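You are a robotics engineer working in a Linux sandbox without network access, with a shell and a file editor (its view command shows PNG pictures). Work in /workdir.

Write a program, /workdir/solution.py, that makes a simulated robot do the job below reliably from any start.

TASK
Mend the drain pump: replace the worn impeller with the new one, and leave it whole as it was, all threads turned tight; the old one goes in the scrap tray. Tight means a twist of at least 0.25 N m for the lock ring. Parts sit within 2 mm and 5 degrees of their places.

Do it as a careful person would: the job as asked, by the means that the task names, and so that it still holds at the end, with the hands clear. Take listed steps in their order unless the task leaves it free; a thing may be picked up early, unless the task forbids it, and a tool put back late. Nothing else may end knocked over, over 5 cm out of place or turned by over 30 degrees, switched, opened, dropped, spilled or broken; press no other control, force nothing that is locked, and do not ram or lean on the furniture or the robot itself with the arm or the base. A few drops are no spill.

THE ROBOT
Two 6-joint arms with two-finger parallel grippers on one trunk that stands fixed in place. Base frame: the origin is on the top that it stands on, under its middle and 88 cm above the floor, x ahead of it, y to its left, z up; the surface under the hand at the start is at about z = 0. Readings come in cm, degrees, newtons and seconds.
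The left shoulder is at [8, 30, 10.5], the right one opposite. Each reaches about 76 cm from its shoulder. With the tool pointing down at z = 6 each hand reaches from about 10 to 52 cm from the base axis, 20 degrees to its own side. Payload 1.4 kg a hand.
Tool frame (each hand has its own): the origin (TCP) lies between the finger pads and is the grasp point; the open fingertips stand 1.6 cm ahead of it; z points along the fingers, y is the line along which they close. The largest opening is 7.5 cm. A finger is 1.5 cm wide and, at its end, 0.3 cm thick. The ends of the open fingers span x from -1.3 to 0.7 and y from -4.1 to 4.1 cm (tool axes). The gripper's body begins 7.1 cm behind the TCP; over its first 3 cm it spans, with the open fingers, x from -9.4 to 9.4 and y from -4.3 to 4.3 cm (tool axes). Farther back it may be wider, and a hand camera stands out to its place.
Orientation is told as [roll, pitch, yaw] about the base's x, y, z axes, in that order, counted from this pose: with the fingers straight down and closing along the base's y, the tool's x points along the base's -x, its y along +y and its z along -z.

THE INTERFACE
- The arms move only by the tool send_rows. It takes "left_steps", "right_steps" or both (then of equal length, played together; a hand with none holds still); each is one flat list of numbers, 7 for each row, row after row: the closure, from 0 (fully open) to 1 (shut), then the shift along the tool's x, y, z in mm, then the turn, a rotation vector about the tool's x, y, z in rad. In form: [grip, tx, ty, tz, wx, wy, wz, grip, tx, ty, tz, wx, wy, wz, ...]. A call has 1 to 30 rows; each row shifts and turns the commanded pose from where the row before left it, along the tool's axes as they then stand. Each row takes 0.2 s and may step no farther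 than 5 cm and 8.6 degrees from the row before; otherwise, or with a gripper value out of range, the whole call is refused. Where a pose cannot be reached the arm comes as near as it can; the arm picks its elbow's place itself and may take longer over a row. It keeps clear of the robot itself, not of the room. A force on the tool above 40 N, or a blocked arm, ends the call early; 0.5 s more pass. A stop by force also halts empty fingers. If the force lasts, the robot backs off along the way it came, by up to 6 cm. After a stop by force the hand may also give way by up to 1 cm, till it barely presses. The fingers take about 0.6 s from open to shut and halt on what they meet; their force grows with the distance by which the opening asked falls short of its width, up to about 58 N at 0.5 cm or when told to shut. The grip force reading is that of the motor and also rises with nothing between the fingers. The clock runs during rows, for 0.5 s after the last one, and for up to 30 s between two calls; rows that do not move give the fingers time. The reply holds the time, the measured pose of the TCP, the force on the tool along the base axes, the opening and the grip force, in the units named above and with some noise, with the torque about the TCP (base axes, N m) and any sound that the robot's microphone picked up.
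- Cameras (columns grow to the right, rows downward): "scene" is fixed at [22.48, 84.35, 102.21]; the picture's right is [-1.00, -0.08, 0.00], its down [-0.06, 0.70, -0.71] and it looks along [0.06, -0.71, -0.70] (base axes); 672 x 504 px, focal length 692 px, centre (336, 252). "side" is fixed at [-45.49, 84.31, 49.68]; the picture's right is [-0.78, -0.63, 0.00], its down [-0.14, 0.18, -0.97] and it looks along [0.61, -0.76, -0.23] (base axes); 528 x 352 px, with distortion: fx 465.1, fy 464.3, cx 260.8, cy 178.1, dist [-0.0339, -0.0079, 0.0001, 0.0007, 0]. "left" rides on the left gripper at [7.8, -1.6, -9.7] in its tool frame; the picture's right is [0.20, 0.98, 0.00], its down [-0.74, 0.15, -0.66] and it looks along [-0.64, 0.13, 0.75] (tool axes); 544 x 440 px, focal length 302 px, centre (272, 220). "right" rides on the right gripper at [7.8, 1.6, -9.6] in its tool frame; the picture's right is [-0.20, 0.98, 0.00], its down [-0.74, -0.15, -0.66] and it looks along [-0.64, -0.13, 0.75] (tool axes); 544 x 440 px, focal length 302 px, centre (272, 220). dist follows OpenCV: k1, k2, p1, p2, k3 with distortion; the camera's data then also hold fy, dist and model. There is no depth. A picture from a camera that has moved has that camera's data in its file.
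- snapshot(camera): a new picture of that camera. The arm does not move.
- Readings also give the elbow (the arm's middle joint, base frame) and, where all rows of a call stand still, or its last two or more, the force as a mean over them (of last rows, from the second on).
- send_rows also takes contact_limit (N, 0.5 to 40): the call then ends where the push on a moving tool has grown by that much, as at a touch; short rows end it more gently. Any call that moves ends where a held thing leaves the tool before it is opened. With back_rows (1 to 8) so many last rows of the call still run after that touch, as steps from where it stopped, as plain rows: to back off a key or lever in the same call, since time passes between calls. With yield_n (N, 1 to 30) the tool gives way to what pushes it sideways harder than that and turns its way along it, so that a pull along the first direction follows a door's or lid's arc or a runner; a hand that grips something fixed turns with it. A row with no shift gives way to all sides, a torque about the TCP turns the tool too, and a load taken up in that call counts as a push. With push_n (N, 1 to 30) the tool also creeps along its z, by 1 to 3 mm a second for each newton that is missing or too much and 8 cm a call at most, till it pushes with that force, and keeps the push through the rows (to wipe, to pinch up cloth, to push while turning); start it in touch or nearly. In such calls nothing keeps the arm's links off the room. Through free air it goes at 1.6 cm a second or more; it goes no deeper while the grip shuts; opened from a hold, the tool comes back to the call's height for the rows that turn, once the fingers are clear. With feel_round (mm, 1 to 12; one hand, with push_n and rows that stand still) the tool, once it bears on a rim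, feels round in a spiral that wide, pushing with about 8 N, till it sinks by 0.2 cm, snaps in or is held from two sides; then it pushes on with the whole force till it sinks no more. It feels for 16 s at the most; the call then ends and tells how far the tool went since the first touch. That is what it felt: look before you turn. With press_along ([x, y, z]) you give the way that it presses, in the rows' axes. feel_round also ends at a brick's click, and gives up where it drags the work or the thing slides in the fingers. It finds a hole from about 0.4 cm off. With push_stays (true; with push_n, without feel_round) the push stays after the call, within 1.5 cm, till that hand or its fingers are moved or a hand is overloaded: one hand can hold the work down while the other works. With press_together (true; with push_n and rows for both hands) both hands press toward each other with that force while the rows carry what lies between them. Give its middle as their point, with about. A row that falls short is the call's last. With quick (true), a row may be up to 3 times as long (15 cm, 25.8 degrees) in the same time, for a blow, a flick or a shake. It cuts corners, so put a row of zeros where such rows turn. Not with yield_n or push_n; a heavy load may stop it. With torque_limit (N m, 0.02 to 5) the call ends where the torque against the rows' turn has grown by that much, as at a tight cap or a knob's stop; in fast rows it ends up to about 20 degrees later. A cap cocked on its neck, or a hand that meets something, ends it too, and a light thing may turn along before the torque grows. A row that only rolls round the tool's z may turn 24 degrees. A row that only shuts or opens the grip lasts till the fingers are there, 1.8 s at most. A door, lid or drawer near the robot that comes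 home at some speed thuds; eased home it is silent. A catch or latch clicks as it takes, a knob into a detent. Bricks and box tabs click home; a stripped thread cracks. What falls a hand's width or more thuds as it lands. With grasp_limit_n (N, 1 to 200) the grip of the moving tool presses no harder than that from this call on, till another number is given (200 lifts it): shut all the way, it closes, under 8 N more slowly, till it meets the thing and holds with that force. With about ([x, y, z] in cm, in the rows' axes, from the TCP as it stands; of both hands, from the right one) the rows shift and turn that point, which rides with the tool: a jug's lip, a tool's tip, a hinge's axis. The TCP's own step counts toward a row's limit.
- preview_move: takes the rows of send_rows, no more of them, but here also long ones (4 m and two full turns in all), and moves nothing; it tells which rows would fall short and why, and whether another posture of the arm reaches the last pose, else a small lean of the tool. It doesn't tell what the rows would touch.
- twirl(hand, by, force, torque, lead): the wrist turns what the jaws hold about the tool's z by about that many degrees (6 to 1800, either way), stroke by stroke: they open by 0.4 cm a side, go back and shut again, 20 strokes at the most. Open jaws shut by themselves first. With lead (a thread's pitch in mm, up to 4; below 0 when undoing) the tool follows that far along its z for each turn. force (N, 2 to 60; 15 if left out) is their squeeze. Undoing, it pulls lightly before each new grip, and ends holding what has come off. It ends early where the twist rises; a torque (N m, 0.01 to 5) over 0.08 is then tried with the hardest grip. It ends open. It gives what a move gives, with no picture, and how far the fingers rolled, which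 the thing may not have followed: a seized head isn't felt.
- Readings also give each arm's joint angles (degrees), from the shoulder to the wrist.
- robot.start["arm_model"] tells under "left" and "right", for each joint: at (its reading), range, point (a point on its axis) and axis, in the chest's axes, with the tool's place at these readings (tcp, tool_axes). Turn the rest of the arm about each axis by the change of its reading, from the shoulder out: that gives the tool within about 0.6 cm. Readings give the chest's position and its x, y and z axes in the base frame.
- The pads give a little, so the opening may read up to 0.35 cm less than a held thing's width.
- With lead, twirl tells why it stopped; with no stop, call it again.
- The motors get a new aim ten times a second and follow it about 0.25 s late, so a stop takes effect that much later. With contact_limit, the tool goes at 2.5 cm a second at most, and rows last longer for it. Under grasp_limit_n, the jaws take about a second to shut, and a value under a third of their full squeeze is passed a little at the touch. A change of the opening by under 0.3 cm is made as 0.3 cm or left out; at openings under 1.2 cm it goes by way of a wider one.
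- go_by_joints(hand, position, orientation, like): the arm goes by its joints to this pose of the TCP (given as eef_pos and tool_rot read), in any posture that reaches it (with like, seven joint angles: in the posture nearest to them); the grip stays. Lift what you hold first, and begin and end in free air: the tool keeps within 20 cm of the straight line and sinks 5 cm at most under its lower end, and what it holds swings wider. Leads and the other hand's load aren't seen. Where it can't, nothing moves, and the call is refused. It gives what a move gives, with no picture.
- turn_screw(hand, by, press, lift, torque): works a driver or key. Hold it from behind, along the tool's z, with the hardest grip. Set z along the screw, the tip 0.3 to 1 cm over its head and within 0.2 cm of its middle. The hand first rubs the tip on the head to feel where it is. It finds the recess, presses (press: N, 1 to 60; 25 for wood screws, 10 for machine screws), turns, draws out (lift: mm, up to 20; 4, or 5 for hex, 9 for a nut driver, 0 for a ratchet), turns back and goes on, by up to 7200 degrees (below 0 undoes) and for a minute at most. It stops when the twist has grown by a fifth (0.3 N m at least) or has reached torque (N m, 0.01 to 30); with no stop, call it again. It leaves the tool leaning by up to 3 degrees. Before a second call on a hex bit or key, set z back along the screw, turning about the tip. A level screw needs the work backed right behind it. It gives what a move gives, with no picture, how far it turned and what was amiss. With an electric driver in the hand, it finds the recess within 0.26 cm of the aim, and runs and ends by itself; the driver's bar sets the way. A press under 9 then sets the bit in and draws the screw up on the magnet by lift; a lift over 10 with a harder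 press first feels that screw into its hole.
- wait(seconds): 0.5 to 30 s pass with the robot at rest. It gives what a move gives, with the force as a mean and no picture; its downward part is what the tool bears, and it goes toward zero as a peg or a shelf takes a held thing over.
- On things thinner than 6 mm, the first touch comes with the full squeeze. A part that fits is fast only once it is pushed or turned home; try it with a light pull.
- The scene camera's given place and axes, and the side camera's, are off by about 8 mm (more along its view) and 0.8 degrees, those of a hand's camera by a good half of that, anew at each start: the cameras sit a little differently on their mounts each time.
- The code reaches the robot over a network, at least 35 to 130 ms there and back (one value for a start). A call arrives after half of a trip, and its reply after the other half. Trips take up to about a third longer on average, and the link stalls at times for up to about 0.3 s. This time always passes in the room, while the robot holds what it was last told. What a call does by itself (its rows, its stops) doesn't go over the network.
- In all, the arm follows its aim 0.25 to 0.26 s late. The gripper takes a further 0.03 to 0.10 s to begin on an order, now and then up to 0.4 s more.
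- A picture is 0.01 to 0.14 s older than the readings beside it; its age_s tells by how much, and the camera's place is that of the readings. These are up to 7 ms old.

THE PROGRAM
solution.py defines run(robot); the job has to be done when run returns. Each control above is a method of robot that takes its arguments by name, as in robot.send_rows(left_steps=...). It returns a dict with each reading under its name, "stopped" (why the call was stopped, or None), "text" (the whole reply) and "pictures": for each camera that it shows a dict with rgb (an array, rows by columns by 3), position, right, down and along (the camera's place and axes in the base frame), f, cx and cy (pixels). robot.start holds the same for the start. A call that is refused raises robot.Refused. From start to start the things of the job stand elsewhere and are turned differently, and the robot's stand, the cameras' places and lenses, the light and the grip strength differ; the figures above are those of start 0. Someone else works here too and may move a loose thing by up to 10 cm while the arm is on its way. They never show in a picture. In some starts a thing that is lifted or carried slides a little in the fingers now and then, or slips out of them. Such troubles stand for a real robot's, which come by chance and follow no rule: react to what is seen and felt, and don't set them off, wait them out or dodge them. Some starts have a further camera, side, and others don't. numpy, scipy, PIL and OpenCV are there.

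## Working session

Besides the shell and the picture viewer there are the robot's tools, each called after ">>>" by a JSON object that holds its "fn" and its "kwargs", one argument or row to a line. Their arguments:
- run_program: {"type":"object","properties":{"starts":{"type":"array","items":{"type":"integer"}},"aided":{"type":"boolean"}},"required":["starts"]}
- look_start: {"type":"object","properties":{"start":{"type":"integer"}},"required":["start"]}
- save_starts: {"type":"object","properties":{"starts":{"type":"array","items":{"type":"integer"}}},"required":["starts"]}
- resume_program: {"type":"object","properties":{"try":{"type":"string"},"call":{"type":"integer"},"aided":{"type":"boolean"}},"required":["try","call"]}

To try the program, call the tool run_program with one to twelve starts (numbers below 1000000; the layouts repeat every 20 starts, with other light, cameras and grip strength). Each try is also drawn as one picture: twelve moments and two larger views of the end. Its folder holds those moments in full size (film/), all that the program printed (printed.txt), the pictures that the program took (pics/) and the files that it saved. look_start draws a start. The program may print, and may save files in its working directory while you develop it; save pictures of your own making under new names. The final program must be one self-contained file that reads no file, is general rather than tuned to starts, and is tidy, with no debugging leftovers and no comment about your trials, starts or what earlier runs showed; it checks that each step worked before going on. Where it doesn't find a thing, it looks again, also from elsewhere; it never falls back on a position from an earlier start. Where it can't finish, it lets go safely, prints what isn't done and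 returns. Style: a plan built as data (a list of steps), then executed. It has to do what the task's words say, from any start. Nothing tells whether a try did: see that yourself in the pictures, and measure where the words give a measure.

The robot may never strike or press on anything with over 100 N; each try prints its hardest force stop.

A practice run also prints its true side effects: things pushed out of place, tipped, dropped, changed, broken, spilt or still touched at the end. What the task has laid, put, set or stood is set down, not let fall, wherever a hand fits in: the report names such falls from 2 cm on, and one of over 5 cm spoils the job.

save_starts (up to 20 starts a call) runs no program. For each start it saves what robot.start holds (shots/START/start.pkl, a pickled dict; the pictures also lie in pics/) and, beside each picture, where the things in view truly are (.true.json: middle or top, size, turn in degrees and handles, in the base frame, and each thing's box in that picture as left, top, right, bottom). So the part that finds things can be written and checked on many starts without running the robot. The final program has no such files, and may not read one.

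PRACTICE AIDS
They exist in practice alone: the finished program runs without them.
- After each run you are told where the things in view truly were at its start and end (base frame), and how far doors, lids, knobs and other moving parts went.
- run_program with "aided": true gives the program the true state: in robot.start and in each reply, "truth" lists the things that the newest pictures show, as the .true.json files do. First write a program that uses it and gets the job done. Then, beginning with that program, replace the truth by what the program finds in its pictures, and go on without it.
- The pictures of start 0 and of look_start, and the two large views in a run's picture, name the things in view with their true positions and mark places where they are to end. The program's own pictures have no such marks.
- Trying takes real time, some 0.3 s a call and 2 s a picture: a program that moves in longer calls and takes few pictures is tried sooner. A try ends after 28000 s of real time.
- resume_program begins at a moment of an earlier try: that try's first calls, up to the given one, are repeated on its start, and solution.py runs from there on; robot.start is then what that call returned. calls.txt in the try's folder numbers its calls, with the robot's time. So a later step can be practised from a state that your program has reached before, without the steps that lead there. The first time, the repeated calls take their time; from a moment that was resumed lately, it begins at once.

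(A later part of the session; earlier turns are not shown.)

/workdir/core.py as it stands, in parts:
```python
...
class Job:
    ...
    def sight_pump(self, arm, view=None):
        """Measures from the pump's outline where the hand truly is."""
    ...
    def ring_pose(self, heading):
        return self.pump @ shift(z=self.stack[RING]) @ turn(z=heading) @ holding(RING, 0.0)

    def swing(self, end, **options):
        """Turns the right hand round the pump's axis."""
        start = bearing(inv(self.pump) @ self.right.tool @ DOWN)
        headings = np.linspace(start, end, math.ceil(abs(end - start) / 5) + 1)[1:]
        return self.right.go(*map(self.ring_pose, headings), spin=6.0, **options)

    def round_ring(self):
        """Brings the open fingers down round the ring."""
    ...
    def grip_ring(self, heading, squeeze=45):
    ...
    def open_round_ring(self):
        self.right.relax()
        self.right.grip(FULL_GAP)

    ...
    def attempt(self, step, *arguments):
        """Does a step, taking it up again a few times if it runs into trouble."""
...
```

```bash
cd /workdir && grep -v -E 'File|\^|snap (left|right)$|sight_pump' runs/030_start20/log.txt | sed -n '/== 13/,/== 14/p' | tail -32 | cut -c1-230; cat shots/0/pics/*scene*.true.json 2>/dev/null | head -c 2500; ls shots/0 shots/0/pics
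```

```text
#341 t516 r tighten_ring/open_round_ring/relax n1 p[31.68, -8.46, 12.38] F[1.2, 0.5, -0.5] T[0.06, -0.02, 0.0] g5.76/39.4  
#342 t518 r grip n3 p[31.66, -8.48, 12.36] F[-0.8, -0.5, -1.0] T[-0.02, -0.01, -0.01] g7.46/0.1  
#343 t523 r tighten_ring/swing/go n24 p[31.51, -8.21, 12.93] F[2.0, 2.0, 0.9] T[-0.01, 0.07, -0.03] g7.46/0.1  
#344 snap right 
       sight_seated [-0.04 -0.05  9.96] ax[-0.1  0.1]
#345 t525 r tighten_ring/grip_ring/go n3 p[31.47, -8.22, 12.8] F[2.4, 1.8, 1.6] T[0.05, 0.02, 0.02] g7.46/0.0  
#346 t525 r tighten_ring/grip_ring/relax n1 p[31.5, -8.27, 12.77] F[0.6, 0.7, 0.9] T[0.0, -0.02, -0.04] g7.46/0.1  
#347 t527 r grip n3 p[31.52, -8.35, 12.77] F[-1.5, 0.2, 0.3] T[-0.03, -0.08, -0.04] g5.76/39.8  
#348 t533 r tighten_ring/swing/go n24 p[31.53, -8.47, 12.17] F[0.5, 0.7, 0.8] T[0.0, 0.21, -0.11] g5.76/40.6 C[32.0, -9.9, 13.0]y-92t0 R[32.0, -10.0, 11.0]y-63t0 stopped in row 18 : the torque grew by the amount asked; RESET
#349 t534 r tighten_ring/open_round_ring/relax n1 p[31.5, -8.43, 12.17] F[-1.5, -0.7, 0.3] T[-0.04, -0.06, -0.08] g5.76/40.4  
#350 t535 r grip n3 p[31.56, -8.47, 12.17] F[-0.1, 0.0, 0.8] T[0.02, 0.01, -0.03] g7.46/0.0  
#351 t538 r wind_tight/swing/go n13 p[31.45, -8.45, 12.49] F[3.7, 2.9, 1.1] T[-0.04, 0.07, -0.05] g7.46/0.1  
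#352 snap right 
#353 t540 r wind_tight/grip_ring/go n3 p[31.48, -8.13, 12.82] F[-1.6, -3.0, -1.6] T[0.03, 0.01, 0.06] g7.46/0.0  
#354 t540 r wind_tight/grip_ring/relax n1 p[31.48, -8.1, 12.87] F[-1.2, -1.9, -0.8] T[0.01, 0.0, 0.0] g7.46/0.0  
#355 t542 r grip n3 p[31.37, -8.19, 12.83] F[0.5, 0.3, 0.4] T[-0.26, 0.49, -0.1] g5.8/57.8  
#356 t543 r tighten_ring/wind_tight/go n5 p[31.45, -8.27, 12.75] F[-1.4, -4.5, 0.3] T[0.16, 0.31, 0.3] g5.8/57.9 R[32.0, -10.0, 11.0]y-65t0 
#357 t545 r tighten_ring/wind_tight/go n5 p[31.48, -8.29, 12.71] F[-2.5, -4.8, 1.1] T[0.26, 0.12, 0.36] g5.81/57.5 T[32.0, -10.0, 11.6]y-89t0 C[32.0, -9.9, 13.0]y-93t0 R[32.0, -10.0, 11.0]y-68t0 
#358 t546 r tighten_ring/wind_tight/go n5 p[31.44, -8.24, 12.71] F[0.6, -3.3, 0.2] T[-0.11, 0.79, 0.37] g5.81/57.9 C[32.0, -9.9, 13.0]y-94t0 R[32.0, -10.0, 11.0]y-69t0 
#359 t548 r tighten_ring/wind_tight/go n6 p[31.47, -8.22, 12.66] F[-1.7, -4.3, -0.5] T[0.11, 0.31, 0.39] g5.81/58.3 T[32.0, -10.0, 11.6]y-90t0 C[32.0, -9.9, 13.0]y-96t0 R[32.0, -10.0, 11.0]y-72t0 
#360 t550 r tighten_ring/wind_tight/go n5 p[31.51, -8.25, 12.64] F[-2.0, -4.3, 0.0] T[0.18, 0.19, 0.41] g5.81/57.9 T[32.0, -9.9, 11.6]y-90t0 C[32.0, -9.9, 13.0]y-97t0 R[32.0, -10.0, 11.0]y-74t0 
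#361 t552 r tighten_ring/wind_tight/go n6 p[31.52, -8.27, 12.64] F[-1.6, -4.6, 1.4] T[0.05, 0.45, 0.5] g5.81/57.4 T[32.0, -9.9, 11.6]y-91t0 C[32.0, -9.9, 13.0]y-98t0 R[32.0, -10.0, 11.0]y-76t0 
#362 t553 r tighten_ring/wind_tight/go n6 p[31.5, -8.25, 12.62] F[-0.3, -3.4, 1.0] T[-0.12, 0.76, 0.51] g5.81/57.7 C[32.0, -9.9, 13.0]y-99t0 R[32.0, -10.0, 11.0]y-78t0 
#363 t555 r tighten_ring/wind_tight/go n6 p[31.49, -8.26, 12.62] F[0.5, -2.6, 0.8] T[-0.25, 0.85, 0.63] g5.81/58.2 T[32.0, -10.0, 11.6]y-92t0 C[32.0, -9.9, 13.0]y-101t0 N[31.9, -10.0, 10.3]y-129t0 R[31.9, -10.0, 11.0]y-80t0 P[31.9
#364 t557 r tighten_ring/wind_tight/go n6 p[31.5, -8.25, 12.58] F[-1.1, -6.0, 0.5] T[0.19, 0.26, 0.72] g5.81/57.9 T[32.0, -10.0, 11.6]y-93t0 C[32.0, -9.9, 13.0]y-102t0 R[31.9, -10.0, 11.0]y-82t0 
#365 t559 r tighten_ring/wind_tight/go n6 p[31.54, -8.3, 12.58] F[-1.1, -5.3, -0.4] T[0.15, 0.43, 0.79] g5.81/58.1 T[32.0, -9.9, 11.6]y-94t0 C[32.0, -9.9, 13.0]y-104t0 N[31.9, -10.0, 10.3]y-130t0 R[31.9, -10.0, 11.0]y-84t0 
#366 t560 r tighten_ring/wind_tight/go n6 p[31.53, -8.29, 12.56] F[-2.3, -5.4, 0.4] T[0.2, 0.26, 0.88] g5.81/57.6 C[32.0, -9.9, 13.0]y-105t0 R[31.9, -10.0, 11.0]y-86t0 W[38.9, -30.5, 3.1]y-127t0 P[31.9, -10.0, 5.9]y-91t0 
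#367 t561 r wind_tight/open_round_ring/relax n1 p[31.42, -8.18, 12.61] F[0.2, 0.8, 1.2] T[-0.03, 0.33, 0.04] g5.81/57.8 C[32.0, -9.9, 13.0]y-106t0 
#368 t563 r grip n3 p[31.43, -8.2, 12.61] F[-0.2, -0.3, 0.1] T[0.01, -0.02, 0.0] g7.5/0.0  
#369 snap right 
       sight_seated [-0.02  0.01  9.88] ax[-0.1 -0.2]
== 14 see that the worn impeller lies in the scrap tray 906s [ 0.24 -0.02 -0.34 -0.12  0.    0.95  0.24  1.    0.97  0.73  0.72  0.69]
{"time_s": 0.0, "things": [{"name": "inlet cover", "centre": [32.0, -10.0, 13.0], "size": [4.7, 4.7, 3.6], "yaw": -90.0, "tilt": 0, "foot_top_z": [11.2, 14.8], "box": [317, 230, 335, 252]}, {"name": "new impeller", "centre": [31.5, 12.6, 2.7], "size": [3.4, 3.4, 3.5], "yaw": -76.0, "tilt": 0, "foot_top_z": [0.9, 4.4], "box": [312, 365, 327, 387]}, {"name": "lock ring", "centre": [32.0, -10.0, 11.0], "size": [5.9, 5.9, 2.0], "yaw": -90.0, "tilt": 0, "foot_top_z": [10.0, 12.0], "box": [311, 238, 342, 264]}, {"name": "scrap", "top": [39.0, -30.0, 1.3], "size": [10.4, 7.9], "yaw": -90.0}, {"name": "scrap tray", "centre": [39.0, -30.0, 2.0], "size": [11.0, 8.5, 2.2], "yaw": -90.0, "tilt": 0, "foot_top_z": [0.9, 3.1], "box": [281, 194, 325, 235]}, {"name": "wringer crank", "centre": [34.5, 42.0, 14.5], "handles": [[59.5, 42.0, 24.0]], "moves": "turns", "axis": [1.0, 0.0, 0.0], "pivot": [33.0, 42.0, 14.0], "now": 0.0, "shut_open": [0.0, 360.0], "box": [38, 436, 275, 504]}, {"name": "wringer top roller", "centre": [33.0, 42.0, 19.9], "moves": "turns", "axis": [1.0, 0.0, 0.0], "pivot": [33.0, 42.0, 19.9], "now": -0.0, "shut_open": [0.0, 360.0], "box": [143, 464, 411, 504]}, {"name": "scrubbing brush", "centre": [55.0, -40.0, 2.0], "size": [14.0, 5.0, 4.0], "yaw": -165.0, "tilt": 0, "foot_top_z": [0.0, 4.0], "box": [225, 170, 271, 195]}, {"name":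 "drain pump", "centre": [32.0, -10.0, 5.9], "size": [14.0, 11.0, 10.0], "yaw": -90.0, "tilt": 0, "foot_top_z": [0.9, 10.9], "box": [297, 255, 356, 291]}, {"name": "pump board", "centre": [33.0, -10.0, 1.0], "size": [60.0, 27.0, 1.9], "yaw": -90.0, "tilt": 0, "foot_top_z": [0.0, 1.9], "box": [235, 188, 393, 422]}, {"name": "crank washer crank", "centre": [25.0, -46.0, 21.9], "handles": [[25.0, -44.5, 23.0]], "moves": "turns", "axis": [0.0, 1.0, 0.0], "pivot": [25.0, -49.0, 16.0], "now": -0.0, "shut_open": [0.0, 360.0], "box": [368, 88, 378, 121]}, {"name": "pump leaflet", "centre": [60.0, -10.9, 14.3], "size": [42.0, 14.5, 28.7], "yaw": -91.0, "tilt": 0, "foot_top_z": [0.0, 28.7], "box": [110, 100, 247, 356]}, {"name": "soap bar", "centre": [58.0, -54.0, 1.7], "size": [10.0, 6.0, 3.4], "yaw": -110.0, "tilt": 0, "foot_top_z": [0.0, 3.4], "box": [219, 130, 247, 166]}, {"name": "crank washer", "centre": [25.0, -67.2, 12.0], "size": [35.5, 34.0, 24.1], "yaw": 90.0, "tilt": 0, "foot_top_z": [0.0, 24.1], "box": [310, 13, 444, 163]}]}shots/0:
pics
start.pkl

shots/0/pics:
000_left.json
000_left.png
000_left.true.json
000_right.json
000_right.png
000_right.true.json
000_scene.json
000_scene.png
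000_scene.true.json
000_side.json
000_side.png
000_side.true.json
```

```bash
cd /workdir && ls runs/030_start23/ck*; cat > x4.py <<'EOF'
c.TUBE_ABOVE_RING=[]
c.FIRM_TWIST=1.25
job.attempt(c.Job.put_on,c.RING)
job.attempt(c.Job.tighten_ring)
EOF
f=$(ls runs/030_start23/ck07*); n=$(echo $f | sed -e 's/.*_\([0-9]*\).pkl/\1/'); echo "{\"ckpt\":\"${f#runs/}\",\"call\":$n,\"script\":\"x4.py\"}" > devcfg.json; cat devcfg.json; head -3 runs/030_start23/calls.txt; sed -n "$((n-1)),$((n+2))p" runs/030_start23/calls.txt | cut -c1-150
```

```text
runs/030_start23/ck00_0.pkl
runs/030_start23/ck01_2.pkl
runs/030_start23/ck02_4.pkl
runs/030_start23/ck03_7.pkl
runs/030_start23/ck04_9.pkl
runs/030_start23/ck05_74.pkl
runs/030_start23/ck06_96.pkl
runs/030_start23/ck07_121.pkl
runs/030_start23/ck08_147.pkl
runs/030_start23/ck09_174.pkl
runs/030_start23/ck10_211.pkl
runs/030_start23/ck11_241.pkl
runs/030_start23/ck12_266.pkl
runs/030_start23/ck13_299.pkl
runs/030_start23/ck14_401.pkl
runs/030_start23/ck15_403.pkl
{"ckpt":"030_start23/ck07_121.pkl","call":121,"script":"x4.py"}
1 4.2 s send_rows
2 4.3 s snapshot
3 8.0 s send_rows
120 212.2 s send_rows
121 212.3 s snapshot
122 217.0 s send_rows
123 217.1 s snapshot
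```

>>> {"fn": "resume_program", "kwargs": {
  "try": "030_start23",
  "call": 121,
  "aided": true
}}

```text
start 23: the program ran to its end; ended at 447 s after 133 calls; force stops 0; side effects: none; picture: runs/031_start23/film.png
truly, at the start (base frame, cm): coin trap middle [32.0, -5.0, 11.6], turned -90.0 degrees; inlet cover middle [32.0, -5.0, 13.0], turned -90.0 degrees; new impeller middle [30.3, 11.4, 2.7], turned -39.0 degrees; lock ring middle [32.0, -5.0, 11.0], turned -90.0 degrees; scrap top [39.0, -25.0, 1.3], turned -90.0 degrees; scrap tray middle [39.0, -25.0, 2.0], turned -90.0 degrees; wringer crank middle [34.5, 47.0, 14.5], turned to 0.0 degrees (shut 0.0, open 360.0); scrubbing brush middle [55.0, -35.0, 2.0], turned -165.0 degrees; wringer top roller middle [33.0, 47.0, 19.9], turned to -0.0 degrees (shut 0.0, open 360.0); crank washer crank middle [25.0, -41.0, 21.9], turned to -0.0 degrees (shut 0.0, open 360.0); island cupboard drawer middle [46.2, 27.0, -14.3], slid to 0.0 (shut 0.0, open 42.0); drain pump middle [32.0, -5.0, 5.9], turned -90.0 degrees; pump board middle [33.0, -5.0, 1.0], turned -90.0 degrees; soap bar middle [58.0, -49.0, 1.7], turned -110.0 degrees; pump leaflet middle [57.0, -5.0, 14.3], turned -90.0 degrees; crank washer middle [25.0, -62.2, 12.0], turned 90.0 degrees
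truly, at the end (base frame, cm): coin trap middle [32.0, -4.9, 11.6], turned -92.0 degrees; inlet cover middle [22.9, -16.9, 2.7], turned -36.0 degrees; new impeller middle [30.3, 11.4, 2.7], turned -39.0 degrees; lock ring middle [32.0, -4.9, 11.0], turned -19.0 degrees; worn impeller middle [32.0, -4.9, 10.3], turned -91.0 degrees; scrap top [39.0, -25.0, 1.3], turned -90.0 degrees; drain pump middle [32.0, -4.9, 5.9], turned -91.0 degrees; pump board middle [33.0, -5.0, 1.0], turned -90.0 degrees; wringer top roller middle [33.0, 47.0, 19.9], turned to -0.0 degrees (shut 0.0, open 360.0); wringer crank middle [34.5, 47.0, 14.5], turned to 0.0 degrees (shut 0.0, open 360.0); scrap tray middle [39.0, -25.0, 2.0], turned -90.0 degrees; pump leaflet middle [57.0, -5.0, 14.3], turned -90.0 degrees; crank washer crank middle [25.0, -41.0, 21.9], turned to -0.0 degrees (shut 0.0, open 360.0); island cupboard drawer middle [46.2, 27.0, -14.3], slid to 0.0 (shut 0.0, open 42.0); scrubbing brush middle [55.0, -35.0, 2.0], turned -165.0 degrees
truly, parts that move: wringer crank turns from 0 (shut) to 360 (open) degrees: 0 at the start, 0 to 0 on the way, 0 at the end; wringer top roller turns from 0 (shut) to 360 (open) degrees: -0 at the start, -0 to -0 on the way, -0 at the end; crank washer crank turns from 0 (shut) to 360 (open) degrees: -0 at the start, -0 to -0 on the way, -0 at the end; island cupboard drawer slides from 0 (shut) to 420 (open) mm: 0 at the start, 0 to 0 on the way, 0 at the end
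done 254 388s
```

```bash
cd /workdir && grep -v -E 'File|\^|snap (left|right)$|sight_pump' runs/031_start23/log.txt | grep -E 'R\[|wind_tight|sight_seated|!!' | sed -e 's/ r .* n[0-9]* p/ p/' | cut -c1-200 | tail -62
```

```text
#122 t219 p[28.01, -22.15, 7.66] F[-1.0, 0.8, 1.4] T[-0.02, 0.06, 0.02] g7.49/0.0 T[32.1, -5.0, 11.6]y-91t0 C[22.9, -16.9, 2.7]y-36t0 N[30.3, 11.4, 2.7]y-39t0 R[28.8, -21.9, 1.9]y-72t0 S[39.0, -25.0, 
#134 t230 p[28.57, -21.94, 2.64] F[0.7, 0.2, 0.2] T[-0.03, 0.04, 0.04] g5.82/26.7 R[28.8, -22.0, 1.9]y-72t0 
#135 t231 p[28.7, -21.98, 3.63] F[0.1, 0.3, -2.0] T[-0.02, -0.07, 0.0] g5.82/27.0 R[28.8, -21.9, 2.9]y-72t0 
#136 t235 p[31.86, -5.71, 18.94] F[-3.8, -2.1, -3.5] T[0.02, -0.02, -0.04] g5.82/26.8 R[32.1, -5.2, 18.1]y-18t0 
#138 t237 p[31.82, -5.55, 17.62] F[3.4, 2.8, 1.7] T[-0.01, 0.05, -0.05] g5.82/26.8 R[32.0, -5.0, 16.7]y-17t1 
#140 t239 p[31.87, -5.51, 17.37] F[3.3, 2.8, 1.1] T[-0.03, 0.05, 0.0] g5.82/27.2 R[32.1, -4.9, 16.5]y-17t0 
#142 t240 p[31.82, -5.53, 17.09] F[2.8, 1.9, 2.2] T[0.0, 0.04, -0.05] g5.82/27.2 R[32.0, -4.9, 16.2]y-17t0 
#144 t245 p[31.81, -5.53, 12.49] F[4.0, 2.5, 2.0] T[0.05, 0.28, -0.07] g5.82/27.1 R[32.0, -5.0, 11.6]y-18t0 
       sight_seated [ 0.09 -0.03 10.37] ax[-0.3  0. ]
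       sight_seated [-0.06  0.01 10.46] ax[ 0.1 -0.2]
#161 t271 p[32.15, -5.49, 12.63] F[2.8, 1.3, 0.8] T[0.19, -0.01, 0.12] g5.76/44.4 R[32.0, -5.0, 11.5]y-127t0 
       sight_seated [-0.06  0.01 10.38] ax[0.1 0.1]
#169 t290 p[31.94, -5.67, 12.68] F[1.4, 1.1, -0.4] T[0.31, 0.0, 0.08] g5.79/39.8 R[32.0, -5.0, 11.4]y123t0 
       sight_seated [-0.05  0.   10.29] ax[ 0.2 -0.2]
#177 t308 p[31.86, -5.71, 12.57] F[0.3, 0.6, 0.3] T[0.17, 0.01, 0.07] g5.79/44.6 R[32.0, -5.0, 11.3]y14t0 
       sight_seated [-0.05  0.01 10.19] ax[0.1 0. ]
#185 t322 p[32.01, -5.93, 12.23] F[-1.0, -1.5, 1.5] T[0.89, -0.72, -0.08] g5.79/45.0 T[32.1, -4.9, 11.6]y-91t0 R[32.0, -5.0, 11.3]y4t0 stopped in row 4 : the torque grew by the amount asked; RESET
#186 t322 p[32.05, -5.95, 12.21] F[-0.4, -0.6, 0.6] T[0.88, -0.74, -0.09] g5.79/45.1 T[32.1, -4.9, 11.7]y-91t0 R[32.0, -5.0, 11.3]y5t0 
#188 t326 p[31.8, -5.88, 12.11] F[-2.2, -4.1, -2.2] T[0.08, 0.05, 0.0] g7.49/0.1  
#190 t327 p[31.74, -5.95, 11.94] F[-2.7, -2.3, -1.4] T[0.05, 0.0, 0.02] g7.49/0.2  
#191 t328 p[31.78, -5.8, 11.92] F[0.6, 1.0, 1.2] T[0.01, -0.02, -0.07] g7.49/0.1  
#193 t331 p[31.85, -5.86, 11.95] F[-3.0, -2.6, -3.9] T[0.01, 0.06, 0.06] g5.79/56.6 R[32.0, -5.0, 11.3]y0t0 
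#194 t333 p[31.83, -5.84, 11.95] F[-3.8, -3.4, -0.4] T[0.14, -0.17, 0.1] g5.79/56.0 R[32.0, -5.0, 11.3]y-2t0 
#195 t335 p[31.85, -5.84, 11.97] F[-4.2, -4.0, 0.2] T[0.15, -0.19, 0.1] g5.79/55.4 R[32.0, -5.0, 11.3]y-5t0 
#196 t336 p[31.84, -5.82, 11.97] F[-4.8, -3.7, -0.8] T[0.16, -0.32, 0.09] g5.79/55.9 R[32.0, -5.0, 11.3]y-8t0 
#197 t338 p[31.86, -5.81, 11.97] F[-3.7, -4.0, 0.1] T[0.11, -0.08, 0.07] g5.79/55.7 R[32.0, -5.0, 11.3]y-10t0 
#198 t340 p[31.87, -5.78, 11.99] F[-3.7, -3.5, -0.1] T[0.07, -0.12, 0.09] g5.79/55.8 R[32.0, -5.0, 11.3]y-12t0 
#199 t342 p[31.88, -5.79, 12.0] F[-2.7, -2.8, -0.1] T[0.08, 0.07, 0.07] g5.79/55.7 R[32.0, -5.0, 11.3]y-15t0 
#200 t343 p[31.85, -5.76, 12.01] F[-2.7, -3.6, -0.3] T[0.05, 0.04, 0.07] g5.79/56.5 R[32.0, -5.0, 11.3]y-17t0 
#201 t345 p[31.87, -5.75, 12.02] F[-3.5, -2.9, -0.4] T[0.12, -0.14, 0.09] g5.79/55.4 R[32.0, -5.0, 11.3]y-20t0 
#202 t346 p[31.89, -5.74, 12.04] F[0.7, -0.4, -1.0] T[-0.05, 0.05, 0.1] g5.79/55.5 R[32.0, -5.0, 11.3]y-22t0 
#203 t348 p[31.87, -5.76, 12.03] F[-3.1, -4.0, -1.1] T[0.05, -0.07, 0.08] g5.79/55.8 R[32.0, -5.0, 11.3]y-25t0 
#204 t350 p[31.88, -5.73, 12.04] F[-1.2, -2.6, 0.2] T[-0.18, 0.41, 0.1] g5.79/55.5 R[32.0, -5.0, 11.3]y-27t0 
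#205 t352 p[31.88, -5.71, 12.03] F[-2.7, -2.4, -0.7] T[0.09, 0.03, 0.08] g5.79/55.3 R[32.0, -5.0, 11.3]y-30t0 
#206 t354 p[31.89, -5.73, 12.07] F[-1.5, -0.3, -2.0] T[-0.17, 0.35, 0.12] g5.79/55.7 R[32.0, -5.0, 11.3]y-32t0 
#207 t356 p[31.91, -5.71, 12.05] F[-3.9, -3.3, -0.2] T[0.07, -0.05, 0.06] g5.79/55.8 R[32.0, -5.0, 11.3]y-35t0 
#208 t357 p[31.9, -5.71, 12.08] F[-3.2, -2.7, -4.0] T[-0.18, 0.19, 0.09] g5.79/56.4 R[32.0, -5.0, 11.3]y-37t0 
#209 t359 p[31.92, -5.67, 12.04] F[-3.6, -3.9, -0.6] T[0.18, 0.18, 0.08] g5.79/55.8 R[32.0, -5.0, 11.3]y-40t0 
#210 t361 p[31.9, -5.67, 12.1] F[-1.1, -2.8, -5.0] T[-0.02, 0.44, 0.1] g5.79/56.1 R[32.0, -5.0, 11.3]y-42t0 
#211 t363 p[31.94, -5.66, 12.06] F[-2.5, -4.0, -0.7] T[0.13, 0.15, 0.1] g5.79/56.5 R[32.0, -5.0, 11.3]y-45t0 
#212 t364 p[31.94, -5.68, 12.09] F[-3.4, -2.6, -3.7] T[0.03, 0.22, 0.09] g5.79/55.6 R[32.0, -5.0, 11.3]y-47t0 
#213 t366 p[31.94, -5.64, 12.09] F[-3.0, -3.8, 0.2] T[0.21, 0.15, 0.11] g5.79/56.0 R[32.0, -5.0, 11.3]y-50t0 
#214 t367 p[31.87, -5.47, 12.09] F[-1.2, -0.7, 0.4] T[0.0, -0.04, -0.05] g5.79/55.3  
       sight_seated [-0.04 -0.01 10.17] ax[-0.   0.2]
#221 t386 p[31.95, -5.59, 12.33] F[-1.1, -3.3, -0.8] T[0.3, 0.12, 0.11] g5.76/44.7 R[32.0, -5.0, 11.2]y-160t0 
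       sight_seated [-0.06  0.01 10.04] ax[ 0.1 -0.1]
#229 t404 p[31.9, -5.54, 12.34] F[2.5, -0.4, 2.3] T[0.44, -0.01, 0.1] g5.76/43.8 R[32.0, -5.0, 11.1]y90t0 
#231 t406 p[31.88, -5.53, 12.41] F[-1.1, -0.3, -1.5] T[0.0, 0.01, -0.03] g7.46/0.1 R[32.0, -5.0, 11.1]y91t0 
       sight_seated [-0.05 -0.    9.96] ax[-0.1 -0. ]
#237 t424 p[31.84, -5.58, 12.23] F[0.8, 1.8, 0.7] T[0.02, 0.19, -0.09] g5.76/43.5 R[32.0, -5.0, 11.0]y-7t0 stopped in row 22 : the torque grew by the amount asked; RESET
#240 t430 p[32.06, -5.85, 11.86] F[3.1, 2.7, 0.0] T[0.0, 0.06, -0.07] g7.46/0.0  
#242 t431 p[31.76, -5.72, 11.81] F[2.4, 2.0, 1.4] T[-0.03, 0.08, 0.04] g7.46/0.0  
#243 t432 p[31.77, -5.74, 11.79] F[0.8, 0.8, 0.1] T[-0.01, 0.03, -0.02] g7.46/0.0  
#245 t435 p[31.85, -5.89, 11.77] F[-4.3, -5.1, 0.4] T[0.4, -0.45, 0.39] g5.79/56.2 R[32.0, -5.0, 11.0]y-10t0 
#246 t436 p[31.82, -5.86, 11.77] F[-4.7, -4.5, 0.4] T[0.26, -0.52, 0.39] g5.79/55.5 R[32.0, -5.0, 11.0]y-12t0 
#247 t438 p[31.84, -5.77, 11.77] F[-5.6, -5.4, -0.1] T[0.32, -0.67, 0.4] g5.79/56.2 R[32.0, -5.0, 11.0]y-15t0 
#248 t440 p[31.85, -5.76, 11.78] F[-5.0, -5.1, 0.0] T[0.11, -0.42, 0.42] g5.79/55.8 R[32.0, -5.0, 11.0]y-17t0 
#249 t441 p[31.85, -5.76, 11.78] F[-4.4, -5.1, -0.6] T[0.1, -0.38, 0.69] g5.79/55.8 R[32.0, -5.0, 11.0]y-18t0 
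#250 t443 p[31.83, -5.76, 11.79] F[-3.6, -5.1, 0.5] T[0.16, -0.48, 1.02] g5.79/55.8 T[32.0, -4.9, 11.6]y-91t0 
#251 t445 p[31.83, -5.72, 11.8] F[-3.7, -4.9, 0.0] T[0.12, -0.46, 1.28] g5.79/56.1 T[32.0, -4.9, 11.6]y-92t0 R[32.0, -4.9, 11.0]y-19t0 W[32.0, -4.9, 10.3]y-91t0 P[32.0, -4.9, 5.9]y-91t0 
#252 t446 p[31.82, -5.73, 11.82] F[-1.4, 0.4, 0.6] T[0.07, -0.57, 0.23] g5.79/55.3  
       sight_seated [-0.    0.02  9.98] ax[ 0.1 -0.1]
```

```bash
cd /workdir && cat > x5.py <<'EOF'
c.TUBE_ABOVE_RING=[]
arm=job.right
job.attempt(c.Job.set_aside,c.TRAP)
def profile():
    end,start=c.STROKE
    job.round_ring()
    for k in range(6):
        job.swing(start);job.sight_pump(arm);job.grip_ring(start);job.swing(end,touching=True);job.open_round_ring()
        job.stack[c.RING]=max(job.stack[c.RING]-c.STROKE_RISE,c.RING.seat)
    job.swing(start);job.sight_pump(arm);job.grip_ring(start,squeeze=200)
    h=start-30;job.swing(h,touching=True)
    def step(h):
        arm.go(job.ring_pose(h),rest=3,touching=True);log('   PROF',h,px.prev['R'][1],arm.torque[2],arm.force)
    def wind(h):
        while h>36:
            h-=2.5;step(h)
            if arm.torque[2]>1.0: break
        return h
    h=wind(h)
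    for k in range(20):
        h+=2.5;step(h)
    h=wind(h)
    job.open_round_ring();job.stack[c.RING]=c.RING.seat
for n in range(2):
    job.attempt(c.Job.put_on,c.RING)
    log('   PROF put',px.prev['R'])
    profile()
    if n==0:
        job.attempt(c.Job.undo_ring);job.attempt(c.Job.set_aside,c.RING)
EOF
sed -i 's/x4.py/x5.py/' devcfg.json
```

```text
(no output)
```

>>> {"fn": "resume_program", "kwargs": {
  "try": "030_start23",
  "call": 121,
  "aided": true
}}

```text
start 23: the program ran to its end; ended at 874 s after 402 calls; force stops 0; side effects: none; picture: runs/032_start23/film.png
truly, at the start (base frame, cm): coin trap middle [32.0, -5.0, 11.6], turned -90.0 degrees; inlet cover middle [32.0, -5.0, 13.0], turned -90.0 degrees; new impeller middle [30.3, 11.4, 2.7], turned -39.0 degrees; lock ring middle [32.0, -5.0, 11.0], turned -90.0 degrees; scrap top [39.0, -25.0, 1.3], turned -90.0 degrees; scrap tray middle [39.0, -25.0, 2.0], turned -90.0 degrees; wringer crank middle [34.5, 47.0, 14.5], turned to 0.0 degrees (shut 0.0, open 360.0); scrubbing brush middle [55.0, -35.0, 2.0], turned -165.0 degrees; wringer top roller middle [33.0, 47.0, 19.9], turned to -0.0 degrees (shut 0.0, open 360.0); crank washer crank middle [25.0, -41.0, 21.9], turned to -0.0 degrees (shut 0.0, open 360.0); island cupboard drawer middle [46.2, 27.0, -14.3], slid to 0.0 (shut 0.0, open 42.0); drain pump middle [32.0, -5.0, 5.9], turned -90.0 degrees; pump board middle [33.0, -5.0, 1.0], turned -90.0 degrees; soap bar middle [58.0, -49.0, 1.7], turned -110.0 degrees; pump leaflet middle [57.0, -5.0, 14.3], turned -90.0 degrees; crank washer middle [25.0, -62.2, 12.0], turned 90.0 degrees
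truly, at the end (base frame, cm): coin trap middle [23.2, 7.1, 2.2], turned -99.0 degrees; inlet cover middle [22.9, -16.9, 2.7], turned -36.0 degrees; new impeller middle [30.3, 11.4, 2.7], turned -39.0 degrees; lock ring middle [32.0, -4.9, 11.0], turned 24.0 degrees; worn impeller middle [32.0, -4.9, 10.3], turned -91.0 degrees; drain pump middle [32.0, -4.9, 5.9], turned -91.0 degrees; pump board middle [33.0, -5.0, 1.0], turned -90.0 degrees; wringer top roller middle [33.0, 47.0, 19.9], turned to -0.0 degrees (shut 0.0, open 360.0); wringer crank middle [34.5, 47.0, 14.5], turned to 0.0 degrees (shut 0.0, open 360.0); scrap tray middle [39.0, -25.0, 2.0], turned -90.0 degrees; pump leaflet middle [57.0, -5.0, 14.3], turned -90.0 degrees; crank washer crank middle [25.0, -41.0, 21.9], turned to -0.0 degrees (shut 0.0, open 360.0); island cupboard drawer middle [46.2, 27.0, -14.3], slid to 0.0 (shut 0.0, open 42.0); scrubbing brush middle [55.0, -35.0, 2.0], turned -165.0 degrees
truly, parts that move: wringer crank turns from 0 (shut) to 360 (open) degrees: 0 at the start, 0 to 0 on the way, 0 at the end; wringer top roller turns from 0 (shut) to 360 (open) degrees: -0 at the start, -0 to -0 on the way, -0 at the end; crank washer crank turns from 0 (shut) to 360 (open) degrees: -0 at the start, -0 to -0 on the way, -0 at the end; island cupboard drawer slides from 0 (shut) to 420 (open) mm: 0 at the start, 0 to 0 on the way, 0 at the end
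done 523 1087s
```

```bash
cd /workdir && grep -E 'PROF|!!' runs/032_start23/log.txt | awk '{ if ($2=="put" || $1=="!!") print "\n" $0; else printf "%s:%s ", $3, $4 }'; echo;  grep -E 'R\[' runs/032_start23/log.txt | grep -v -E 'profile/step|wind/step|<module>/profile/step' | sed -e 's/^\(#[0-9]*\) t[0-9]* r \([^ ]*\) .*\(R\[[^]]*\]y[-0-9]*t[0-9]*\).*/\1 \2 \3/' | cut -c1-100 | awk '{printf "%s %s%s%s | ", $1, $3,$4,$5}' | cut -c1-3000
```

```text
   PROF put ((32.0, -5.0, 11.6), -17.0, 0)
17.0:0.08 14.0:0.09 12.0:0.09 9.0:0.14 7.0:0.15 5.0:0.16 2.0:0.22 0.0:0.25 -2.0:0.25 -4.0:0.29 -7.0:0.35 -9.0:0.36 -11.0:0.37 -14.0:0.38 -16.0:0.38 -17.0:0.83 -17.0:1.03 -17.0:0.72 -17.0:0.42 -17.0:-0.2 -17.0:-0.4 -15.0:-0.42 -13.0:-0.4 -10.0:-0.39 -8.0:-0.39 -5.0:-0.33 -1.0:-0.32 0.0:-0.23 3.0:-0.18 6.0:-0.18 9.0:-0.09 11.0:-0.07 14.0:-0.09 16.0:-0.09 19.0:-0.07 21.0:-0.08 24.0:-0.04 23.0:0.09 20.0:0.1 17.0:0.11 15.0:0.05 12.0:0.09 10.0:0.1 8.0:0.14 5.0:0.15 3.0:0.21 0.0:0.23 -2.0:0.3 -4.0:0.3 -7.0:0.3 -9.0:0.37 -11.0:0.39 -13.0:0.41 -16.0:0.39 -17.0:0.79 -18.0:1.02 
   PROF put ((32.0, -5.0, 11.6), 24.0, 0)
57.0:0.05 55.0:-0.02 52.0:0.09 50.0:0.03 47.0:0.13 45.0:0.13 43.0:0.15 41.0:0.2 38.0:0.29 36.0:0.31 34.0:0.32 31.0:0.31 30.0:0.36 27.0:0.34 24.0:0.35 24.0:0.83 24.0:1.12 24.0:0.75 24.0:0.49 24.0:-0.19 25.0:-0.4 27.0:-0.4 30.0:-0.41 32.0:-0.38 35.0:-0.33 38.0:-0.32 40.0:-0.3 43.0:-0.24 45.0:-0.2 48.0:-0.16 51.0:-0.13 54.0:-0.03 57.0:-0.08 59.0:-0.05 62.0:-0.06 64.0:-0.11 67.0:-0.07 65.0:0.08 63.0:0.08 60.0:0.05 57.0:0.06 56.0:0.05 53.0:0.05 50.0:0.12 48.0:0.1 45.0:0.11 43.0:0.19 41.0:0.21 39.0:0.21 37.0:0.27 34.0:0.24 32.0:0.34 30.0:0.34 27.0:0.33 25.0:0.38 24.0:0.85 24.0:1.11 
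#122 R[28.8,-21.9,1.9]y-72t0 | #158 R[28.9,-21.8,2.9]y-72t1 | #159 R[32.1,-5.3,18.1]y-18t0 | #161 R[32.0,-5.1,16.9]y-17t0 | #163 R[32.0,-5.1,16.4]y-17t0 | #165 R[32.0,-5.1,16.3]y-17t0 | #167 R[32.0,-5.1,16.1]y-17t0 | #171 R[32.0,-5.0,11.6]y-17t0 | #188 R[32.0,-5.0,11.5]y-126t0 | #196 R[32.0,-5.0,11.4]y125t0 | #197 R[32.0,-5.0,11.4]y124t0 | #204 R[32.0,-5.0,11.3]y15t0 | #212 R[32.0,-5.0,11.2]y-94t0 | #220 R[32.0,-5.0,11.1]y157t0 | #228 R[32.0,-5.0,11.1]y49t0 | #229 R[32.0,-5.0,11.1]y48t0 | #236 R[32.0,-5.0,11.0]y19t0 | #237 R[32.0,-5.0,11.0]y17t0 | #238 R[32.0,-5.0,11.0]y14t0 | #239 R[32.0,-5.0,11.0]y12t0 | #240 R[32.0,-5.0,11.0]y9t0 | #241 R[32.0,-5.0,11.0]y7t0 | #242 R[32.0,-5.0,11.0]y5t0 | #243 R[32.0,-5.0,11.0]y2t0 | #244 R[32.0,-5.0,11.0]y0t0 | #245 R[32.0,-5.0,11.0]y-2t0 | #246 R[32.0,-5.0,11.0]y-4t0 | #247 R[32.0,-5.0,11.0]y-7t0 | #248 R[32.0,-5.0,11.0]y-9t0 | #249 R[32.0,-5.0,11.0]y-11t0 | #250 R[32.0,-5.0,11.0]y-14t0 | #251 R[32.0,-5.0,11.0]y-16t0 | #252 R[32.0,-5.0,11.0]y-17t0 | #258 R[32.0,-5.0,11.0]y-15t0 | #259 R[32.0,-5.0,11.0]y-13t0 | #260 R[32.0,-5.0,11.0]y-10t0 | #261 R[32.0,-5.0,11.0]y-8t0 | #262 R[32.0,-5.0,11.0]y-5t0 | #263 R[32.0,-5.0,11.0]y-1t0 | #264 R[32.0,-5.0,11.0]y0t0 | #265 R[32.0,-5.0,11.0]y3t0 | #266 R[32.0,-5.0,11.0]y6t0 | #267 R[32.0,-5.0,11.0]y9t0 | #268 R[32.0,-5.0,11.0]y11t0 | #269 R[32.0,-5.0,11.0]y14t0 | #270 R[32.0,-5.0,11.0]y16t0 | #271 R[32.0,-5.0,11.0]y19t0 | #272 R[32.0,-5.0,11.0]y21t0 | #273 R[32.0,-5.0,11.0]y24t0 | #274 R[32.0,-5.0,11.0]y23t0 | #275 R[32.0,-5.0,11.0]y20t0 | #276 R[32.0,-5.0,11.0]y17t0 | #277 R[32.0,-5.0,11.0]y15t0 | #278 R[32.0,-5.0,11.0]y12t0 | #279 R[32.0,-5.0,11.0]y10t0 | #280 R[32.0,-5.0,11.0]y8t0 | #281 R[32.0,-5.0,11.0]y5t0 | #282 R[32.0,-5.0,11.0]y3t0 | #283 R[32.0,-5.0,11.0]y0t0 | #284 R[32.0,-5.0,11.0]y-2t0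 | #285 R[32.0,-5.0,11.0]y-4t0 | #286 R[32.0,-5.0,11.0]y-7t0 | #287 R[32.0,-5.0,11.0]y-9t0 | #288 R[32.0,-5.0,11.0]y-11t0 | #289 R[32.0,-5.0,11.0]y-13t0 | #290 R[32.0,-5.0,11.0]y-16t0 | #291 R[32.0,-5.0,11.0]y-17t0 | #292 R[32.0,-5.0,11.0]y-18t0 | #294 R[32.0,-5.0,11.0]y-17t0 | #306 R[32.0,-5.0,11.1]y91t0 | #314 R[32.0,-5.0,11.2]y-160t0 | #322 R[32.0,-5.0,11.3]y-51t0 | #323 R[32.0,-5.0,11.3]y-50t0 | #324 R[32.0,-5.0,11.3]y-51t0 | #330 R[32.0,-5.0,11.4]y58t0 | #338 R[32.0,-5.0,11.4]y167t0 | #339 R[32.0,-5.0,11.5]y167t0 | #346 R[32.0,-5.0,11.5]y-85t0 | #354 R[32.0,-5.0,11.6]y24t0 | #369 R[32.0,-4.9,17.3]y24t0 | #371 R[28.5,-26.0,6.4]y-9t0 | #373 R[28.5,-26.0,2.5]y-9t0 | #374 R[28.5,-26.0,2.0]y-9t1 | #375 R[28.5,-26.0,1.9]y-9t0 | #390 R[28.7,-26.0,3.0]y-9t1 | #391 R[31.8,-5.2,18.1]y25t1 | #393 R[31.9,-5.0,16.9]y25t0 | #395 R[32.0,-5.0,16.5]y26t0 | #397 R[32.0,-4.9,16.2]y26t1 | #399 R[32.0,-5.0,11.6]y25t0 | #402 R[32.0,-5.0,11.6]y24t0 | #416 R[32.0,-5.0,11.5]y-85t0 | #424 R[32.0,-5.0,11.4]y166t0 | #432 R[32.0,-5.0,11.3]y57t0 | #433 R[32.0,-5.0,11.3]y56t0 | #440 R[32.0,-5.0,11.2]y-52t0 | #447 R[32.0,-5.0,11.2]y-53t0 | #448 R[32.0,-5.0,11.1]y-161t0 | #455 R[32.0,-5.0,11.1]y-162t0 | 
```

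```bash
cd /workdir && cat > x6.py <<'EOF'
arm=job.right
def profile():
    end,start=c.STROKE
    job.round_ring()
    for k in range(6):
        job.swing(start);job.sight_pump(arm);job.grip_ring(start);job.swing(end,touching=True);job.open_round_ring()
        job.stack[c.RING]=max(job.stack[c.RING]-c.STROKE_RISE,c.RING.seat)
    job.swing(start);job.sight_pump(arm);job.grip_ring(start);job.swing(start-30,touching=True);job.open_round_ring()
    job.swing(start-10);job.sight_pump(arm);job.grip_ring(start-10,squeeze=200)
    h=start-10
    def step(h):
        arm.go(job.ring_pose(h),rest=3,touching=True);log('   PROF',h,f"{px.prev['R'][1]:.0f}/{px.prev['C'][1]:.0f}",arm.torque[2],arm.force)
    def wind(h):
        while h>36:
            h-=2.5;step(h)
            if arm.torque[2]>1.35: break
        return h
    h=wind(h)
    for k in range(20):
        h+=2.5;step(h)
    h=wind(h)
    job.open_round_ring();job.stack[c.RING]=c.RING.seat
for n in range(2):
    job.attempt(c.Job.put_on,c.RING)
    log('   PROF put',px.prev['R'],px.prev['C'],px.prev['T'])
    profile()
    if n==0:
        job.attempt(c.Job.undo_ring);job.attempt(c.Job.set_aside,c.RING)
EOF
echo '{"ckpt":"030_start23/ck12_266.pkl","call":266,"script":"x6.py"}' > devcfg.json
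```

```text
(no output)
```

>>> {"fn": "resume_program", "kwargs": {
  "try": "030_start23",
  "call": 266,
  "aided": true
}}

```text
start 23: the program ran to its end; ended at 1124 s after 441 calls; force stops 0; side effects: none; picture: runs/033_start23/film.png
truly, at the start (base frame, cm): coin trap middle [32.0, -5.0, 11.6], turned -90.0 degrees; inlet cover middle [32.0, -5.0, 13.0], turned -90.0 degrees; new impeller middle [30.3, 11.4, 2.7], turned -39.0 degrees; lock ring middle [32.0, -5.0, 11.0], turned -90.0 degrees; scrap top [39.0, -25.0, 1.3], turned -90.0 degrees; scrap tray middle [39.0, -25.0, 2.0], turned -90.0 degrees; wringer crank middle [34.5, 47.0, 14.5], turned to 0.0 degrees (shut 0.0, open 360.0); scrubbing brush middle [55.0, -35.0, 2.0], turned -165.0 degrees; wringer top roller middle [33.0, 47.0, 19.9], turned to -0.0 degrees (shut 0.0, open 360.0); crank washer crank middle [25.0, -41.0, 21.9], turned to -0.0 degrees (shut 0.0, open 360.0); island cupboard drawer middle [46.2, 27.0, -14.3], slid to 0.0 (shut 0.0, open 42.0); drain pump middle [32.0, -5.0, 5.9], turned -90.0 degrees; pump board middle [33.0, -5.0, 1.0], turned -90.0 degrees; soap bar middle [58.0, -49.0, 1.7], turned -110.0 degrees; pump leaflet middle [57.0, -5.0, 14.3], turned -90.0 degrees; crank washer middle [25.0, -62.2, 12.0], turned 90.0 degrees
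truly, at the end (base frame, cm): coin trap middle [32.0, -5.0, 11.6], turned -79.0 degrees; inlet cover middle [32.0, -4.9, 13.0], turned -9.0 degrees; new impeller middle [32.0, -5.0, 10.3], turned -57.0 degrees; lock ring middle [32.0, -5.0, 11.0], turned -71.0 degrees; drain pump middle [32.0, -5.0, 5.9], turned -91.0 degrees; pump board middle [33.0, -5.0, 1.0], turned -90.0 degrees; wringer top roller middle [33.0, 47.0, 19.9], turned to -0.0 degrees (shut 0.0, open 360.0); wringer crank middle [34.5, 47.0, 14.5], turned to 0.0 degrees (shut 0.0, open 360.0); scrap tray middle [39.0, -25.0, 2.0], turned -90.0 degrees; pump leaflet middle [57.0, -5.0, 14.3], turned -90.0 degrees; crank washer crank middle [25.0, -41.0, 21.9], turned to -0.0 degrees (shut 0.0, open 360.0); scrubbing brush middle [55.0, -35.0, 2.0], turned -165.0 degrees; island cupboard drawer middle [46.2, 27.0, -14.3], slid to 0.0 (shut 0.0, open 42.0)
truly, parts that move: wringer crank turns from 0 (shut) to 360 (open) degrees: 0 at the start, 0 to 0 on the way, 0 at the end; wringer top roller turns from 0 (shut) to 360 (open) degrees: -0 at the start, -0 to -0 on the way, -0 at the end; crank washer crank turns from 0 (shut) to 360 (open) degrees: -0 at the start, -0 to -0 on the way, -0 at the end; island cupboard drawer slides from 0 (shut) to 420 (open) mm: 0 at the start, 0 to 0 on the way, 0 at the end
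done 707 1513s
```

```bash
cd /workdir && grep -E 'PROF|!!' runs/033_start23/log.txt | awk '{ if ($2=="put" || $1=="!!") print "\n" $0; else printf "%s:%s ", $3, $4 }'; echo;  grep -E 'R\[' runs/033_start23/log.txt | grep -v -E '/step/' | sed -e 's/^\(#[0-9]*\) t[0-9]* r \([^ ]*\) .*\(R\[[^]]*\]y[-0-9]*t[0-9]*\).*/\1 \2 \3/' | cut -c1-100 | awk '{printf "%s %s%s | ", $1,$4,$5}' | cut -c1-1500; grep -E 'heard|crack' runs/033_start23/log.txt | cut -c1-250
```

```text
   PROF put ((32.0, -5.0, 11.6), -50.0, 0) ((32.0, -5.1, 13.0), 31.0, 0) ((32.0, -5.1, 11.6), -60.0, 0)
-20/31:0.07 -22/31:0.08 -24/31:0.06 -27/31:0.12 -29/31:0.07 -32/31:0.07 -34/31:0.07 -36/31:0.06 -39/31:0.06 -41/31:0.07 -44/31:0.04 -46/31:0.11 -49/31:0.12 -51/31:0.2 -53/30:0.22 -54/30:0.33 -56/30:0.48 -57/29:0.6 -59/29:0.82 -60/28:0.99 -61/28:1.09 -61/27:1.06 -62/27:0.99 -63/27:1.09 -64/26:1.19 -64/26:1.22 -65/25:1.31 -65/25:1.35 -66/25:1.34 -66/24:0.97 -66/24:1.16 -67/24:1.32 -67/24:1.45 -68/23:0.92 -68/23:0.58 -68/23:0.31 -68/23:-0.13 -68/23:-0.47 -67/23:-0.47 -67/24:-0.65 -67/24:-0.82 -67/24:-1.03 -66/24:-1.07 -66/25:-1.25 -65/25:-1.41 -61/26:-1.01 -53/26:-0.22 -48/26:-0.1 -46/27:-0.06 -43/27:-0.11 -41/27:-0.1 -38/27:-0.08 -36/27:-0.06 -36/27:0.15 -39/27:0.1 -42/27:0.08 -44/27:0.16 -47/26:0.11 -49/26:0.16 -51/26:0.21 -53/26:0.28 -55/26:0.37 -56/25:0.52 -57/25:0.66 -59/24:0.76 -59/24:0.93 -60/23:0.96 -60/23:1.03 -61/22:1.22 -62/22:0.11 -62/22:0.22 -62/22:0.38 -62/22:0.53 -62/22:0.67 -62/22:0.95 -63/21:-0.02 -63/21:0.05 -63/21:0.06 -63/21:0.0 -63/21:0.01 
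   PROF put ((32.0, -5.0, 11.6), -26.0, 0) ((32.0, -5.0, 13.0), 21.0, 0) ((32.0, -5.0, 11.6), -66.0, 0)
8/21:0.04 5/21:0.09 2/21:-0.02 0/21:0.09 -3/21:0.08 -4/21:0.09 -8/21:0.08 -11/21:0.08 -12/21:0.08 -15/21:0.06 -17/21:0.1 -20/21:0.13 -22/21:0.09 -24/21:0.12 -27/21:0.12 -29/20:0.19 -31/20:0.16 -34/20:0.23 -36/19:0.28 -38/18:0.21 -41/18:0.29 -43/17:0.35 -45/16:0.43 -48/15:0.32 -50/14:0.4 -52/13:0.48 -54/11:0.56 -56/10:0.61 -58/9:0.67 -60/7:0.81 -61/6:0.85 -63/4:0.98 -65/2:1.08 -66/1:1.2 -68/-1:1.28 -70/-3:1.38 -71/-4:0.96 -71/-4:0.61 -71/-4:0.19 -71/-4:-0.27 -71/-4:-0.48 -70/-3:-0.71 -69/-2:-0.88 -67/0:-1.02 -65/2:-1.02 -61/3:-0.85 -57/5:-0.66 -54/7:-0.53 -51/8:-0.45 -48/9:-0.35 -46/10:-0.31 -43/11:-0.27 -40/12:-0.25 -38/13:-0.26 -35/13:-0.27 -32/14:-0.09 -33/14:0.05 -35/14:0.1 -37/13:0.23 -39/13:0.32 -41/12:0.34 -43/11:0.31 -46/10:0.35 -48/9:0.4 -50/8:0.43 -52/7:0.53 -54/6:0.59 -56/4:0.6 -58/3:0.71 -60/1:0.84 -62/0:0.91 -64/-2:1.01 -65/-3:1.08 -67/-5:1.22 -69/-7:1.27 -70/-8:1.39 
#267 -21.9,1.9]y-72t0 | #277 -21.9,3.0]y-72t0 | #278 -5.1,17.8]y-47t0 | #280 -5.1,16.8]y-47t0 | #282 -5.0,16.5]y-47t0 | #284 -5.1,16.2]y-47t1 | #288 -5.1,16.1]y-47t1 | #290 -5.1,16.2]y-47t1 | #292 -5.1,16.0]y-47t1 | #294 -5.0,11.7]y-50t3 | #297 -5.0,11.6]y-50t0 | #311 -5.0,11.5]y-159t0 | #313 -5.0,11.5]y-160t0 | #319 -5.0,11.4]y91t0 | #327 -5.0,11.3]y-18t0 | #335 -5.0,11.2]y-128t0 | #343 -5.0,11.1]y123t0 | #351 -5.0,11.1]y14t0 | #359 -5.0,11.0]y-16t0 | #361 -5.0,11.0]y-17t0 | #367 -5.0,11.0]y-20t0 | #368 -5.0,11.0]y-22t0 | #369 -5.0,11.0]y-24t0 | #370 -5.0,11.0]y-27t0 | #371 -5.0,11.0]y-29t0 | #372 -5.0,11.0]y-32t0 | #373 -5.0,11.0]y-34t0 | #374 -5.0,11.0]y-36t0 | #375 -5.0,11.0]y-39t0 | #376 -5.0,11.0]y-41t0 | #377 -5.0,11.0]y-44t0 | #378 -5.0,11.0]y-46t0 | #379 -4.9,11.0]y-49t0 | #380 -4.9,11.0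]y-51t0 | #381 -4.9,11.0]y-53t0 | #382 -4.9,11.0]y-54t0 | #383 -4.9,11.0]y-56t0 | #384 -4.9,11.0]y-57t0 | #385 -4.9,11.0]y-59t0 | #386 -4.9,11.0]y-60t0 | #387 -4.9,11.0]y-61t0 | #389 -4.9,11.0]y-62t0 | #390 -4.9,11.0]y-63t0 | #391 -4.9,11.0]y-64t0 | #393 -4.9,11.0]y-65t0 | #395 -4.9,11.0]y-66t0 | #397 -5.0,11.0]y-66t0 | #398 -5.0,11.0]y-67t0 | #400 -5.0,11.0]y-68t0 | #405 -5.0,11.0]y-67t0 | #409 -5.0,11.0]y-66t0 | #411 -5.0,11.0]y-65t0 | #412 -5.0,11.0]y-61t0 | #413 -5.0,11.0]y-53t0 | #414 -5.0,11.0]y-48t0 | #415 -5.0,11.0]y-46t0 | #416 -5.0,11.0]y-43t0 | #417 -5.0,11.0]y-41t0 | #418 -5.0,11.0]y-38t0 | #419 -5.0,11.0]y-36t0 | #421 -5.0,11.0]y-39t0 | #422 -5.0,11.0]y-42t0 | #423 -5.0,1
```

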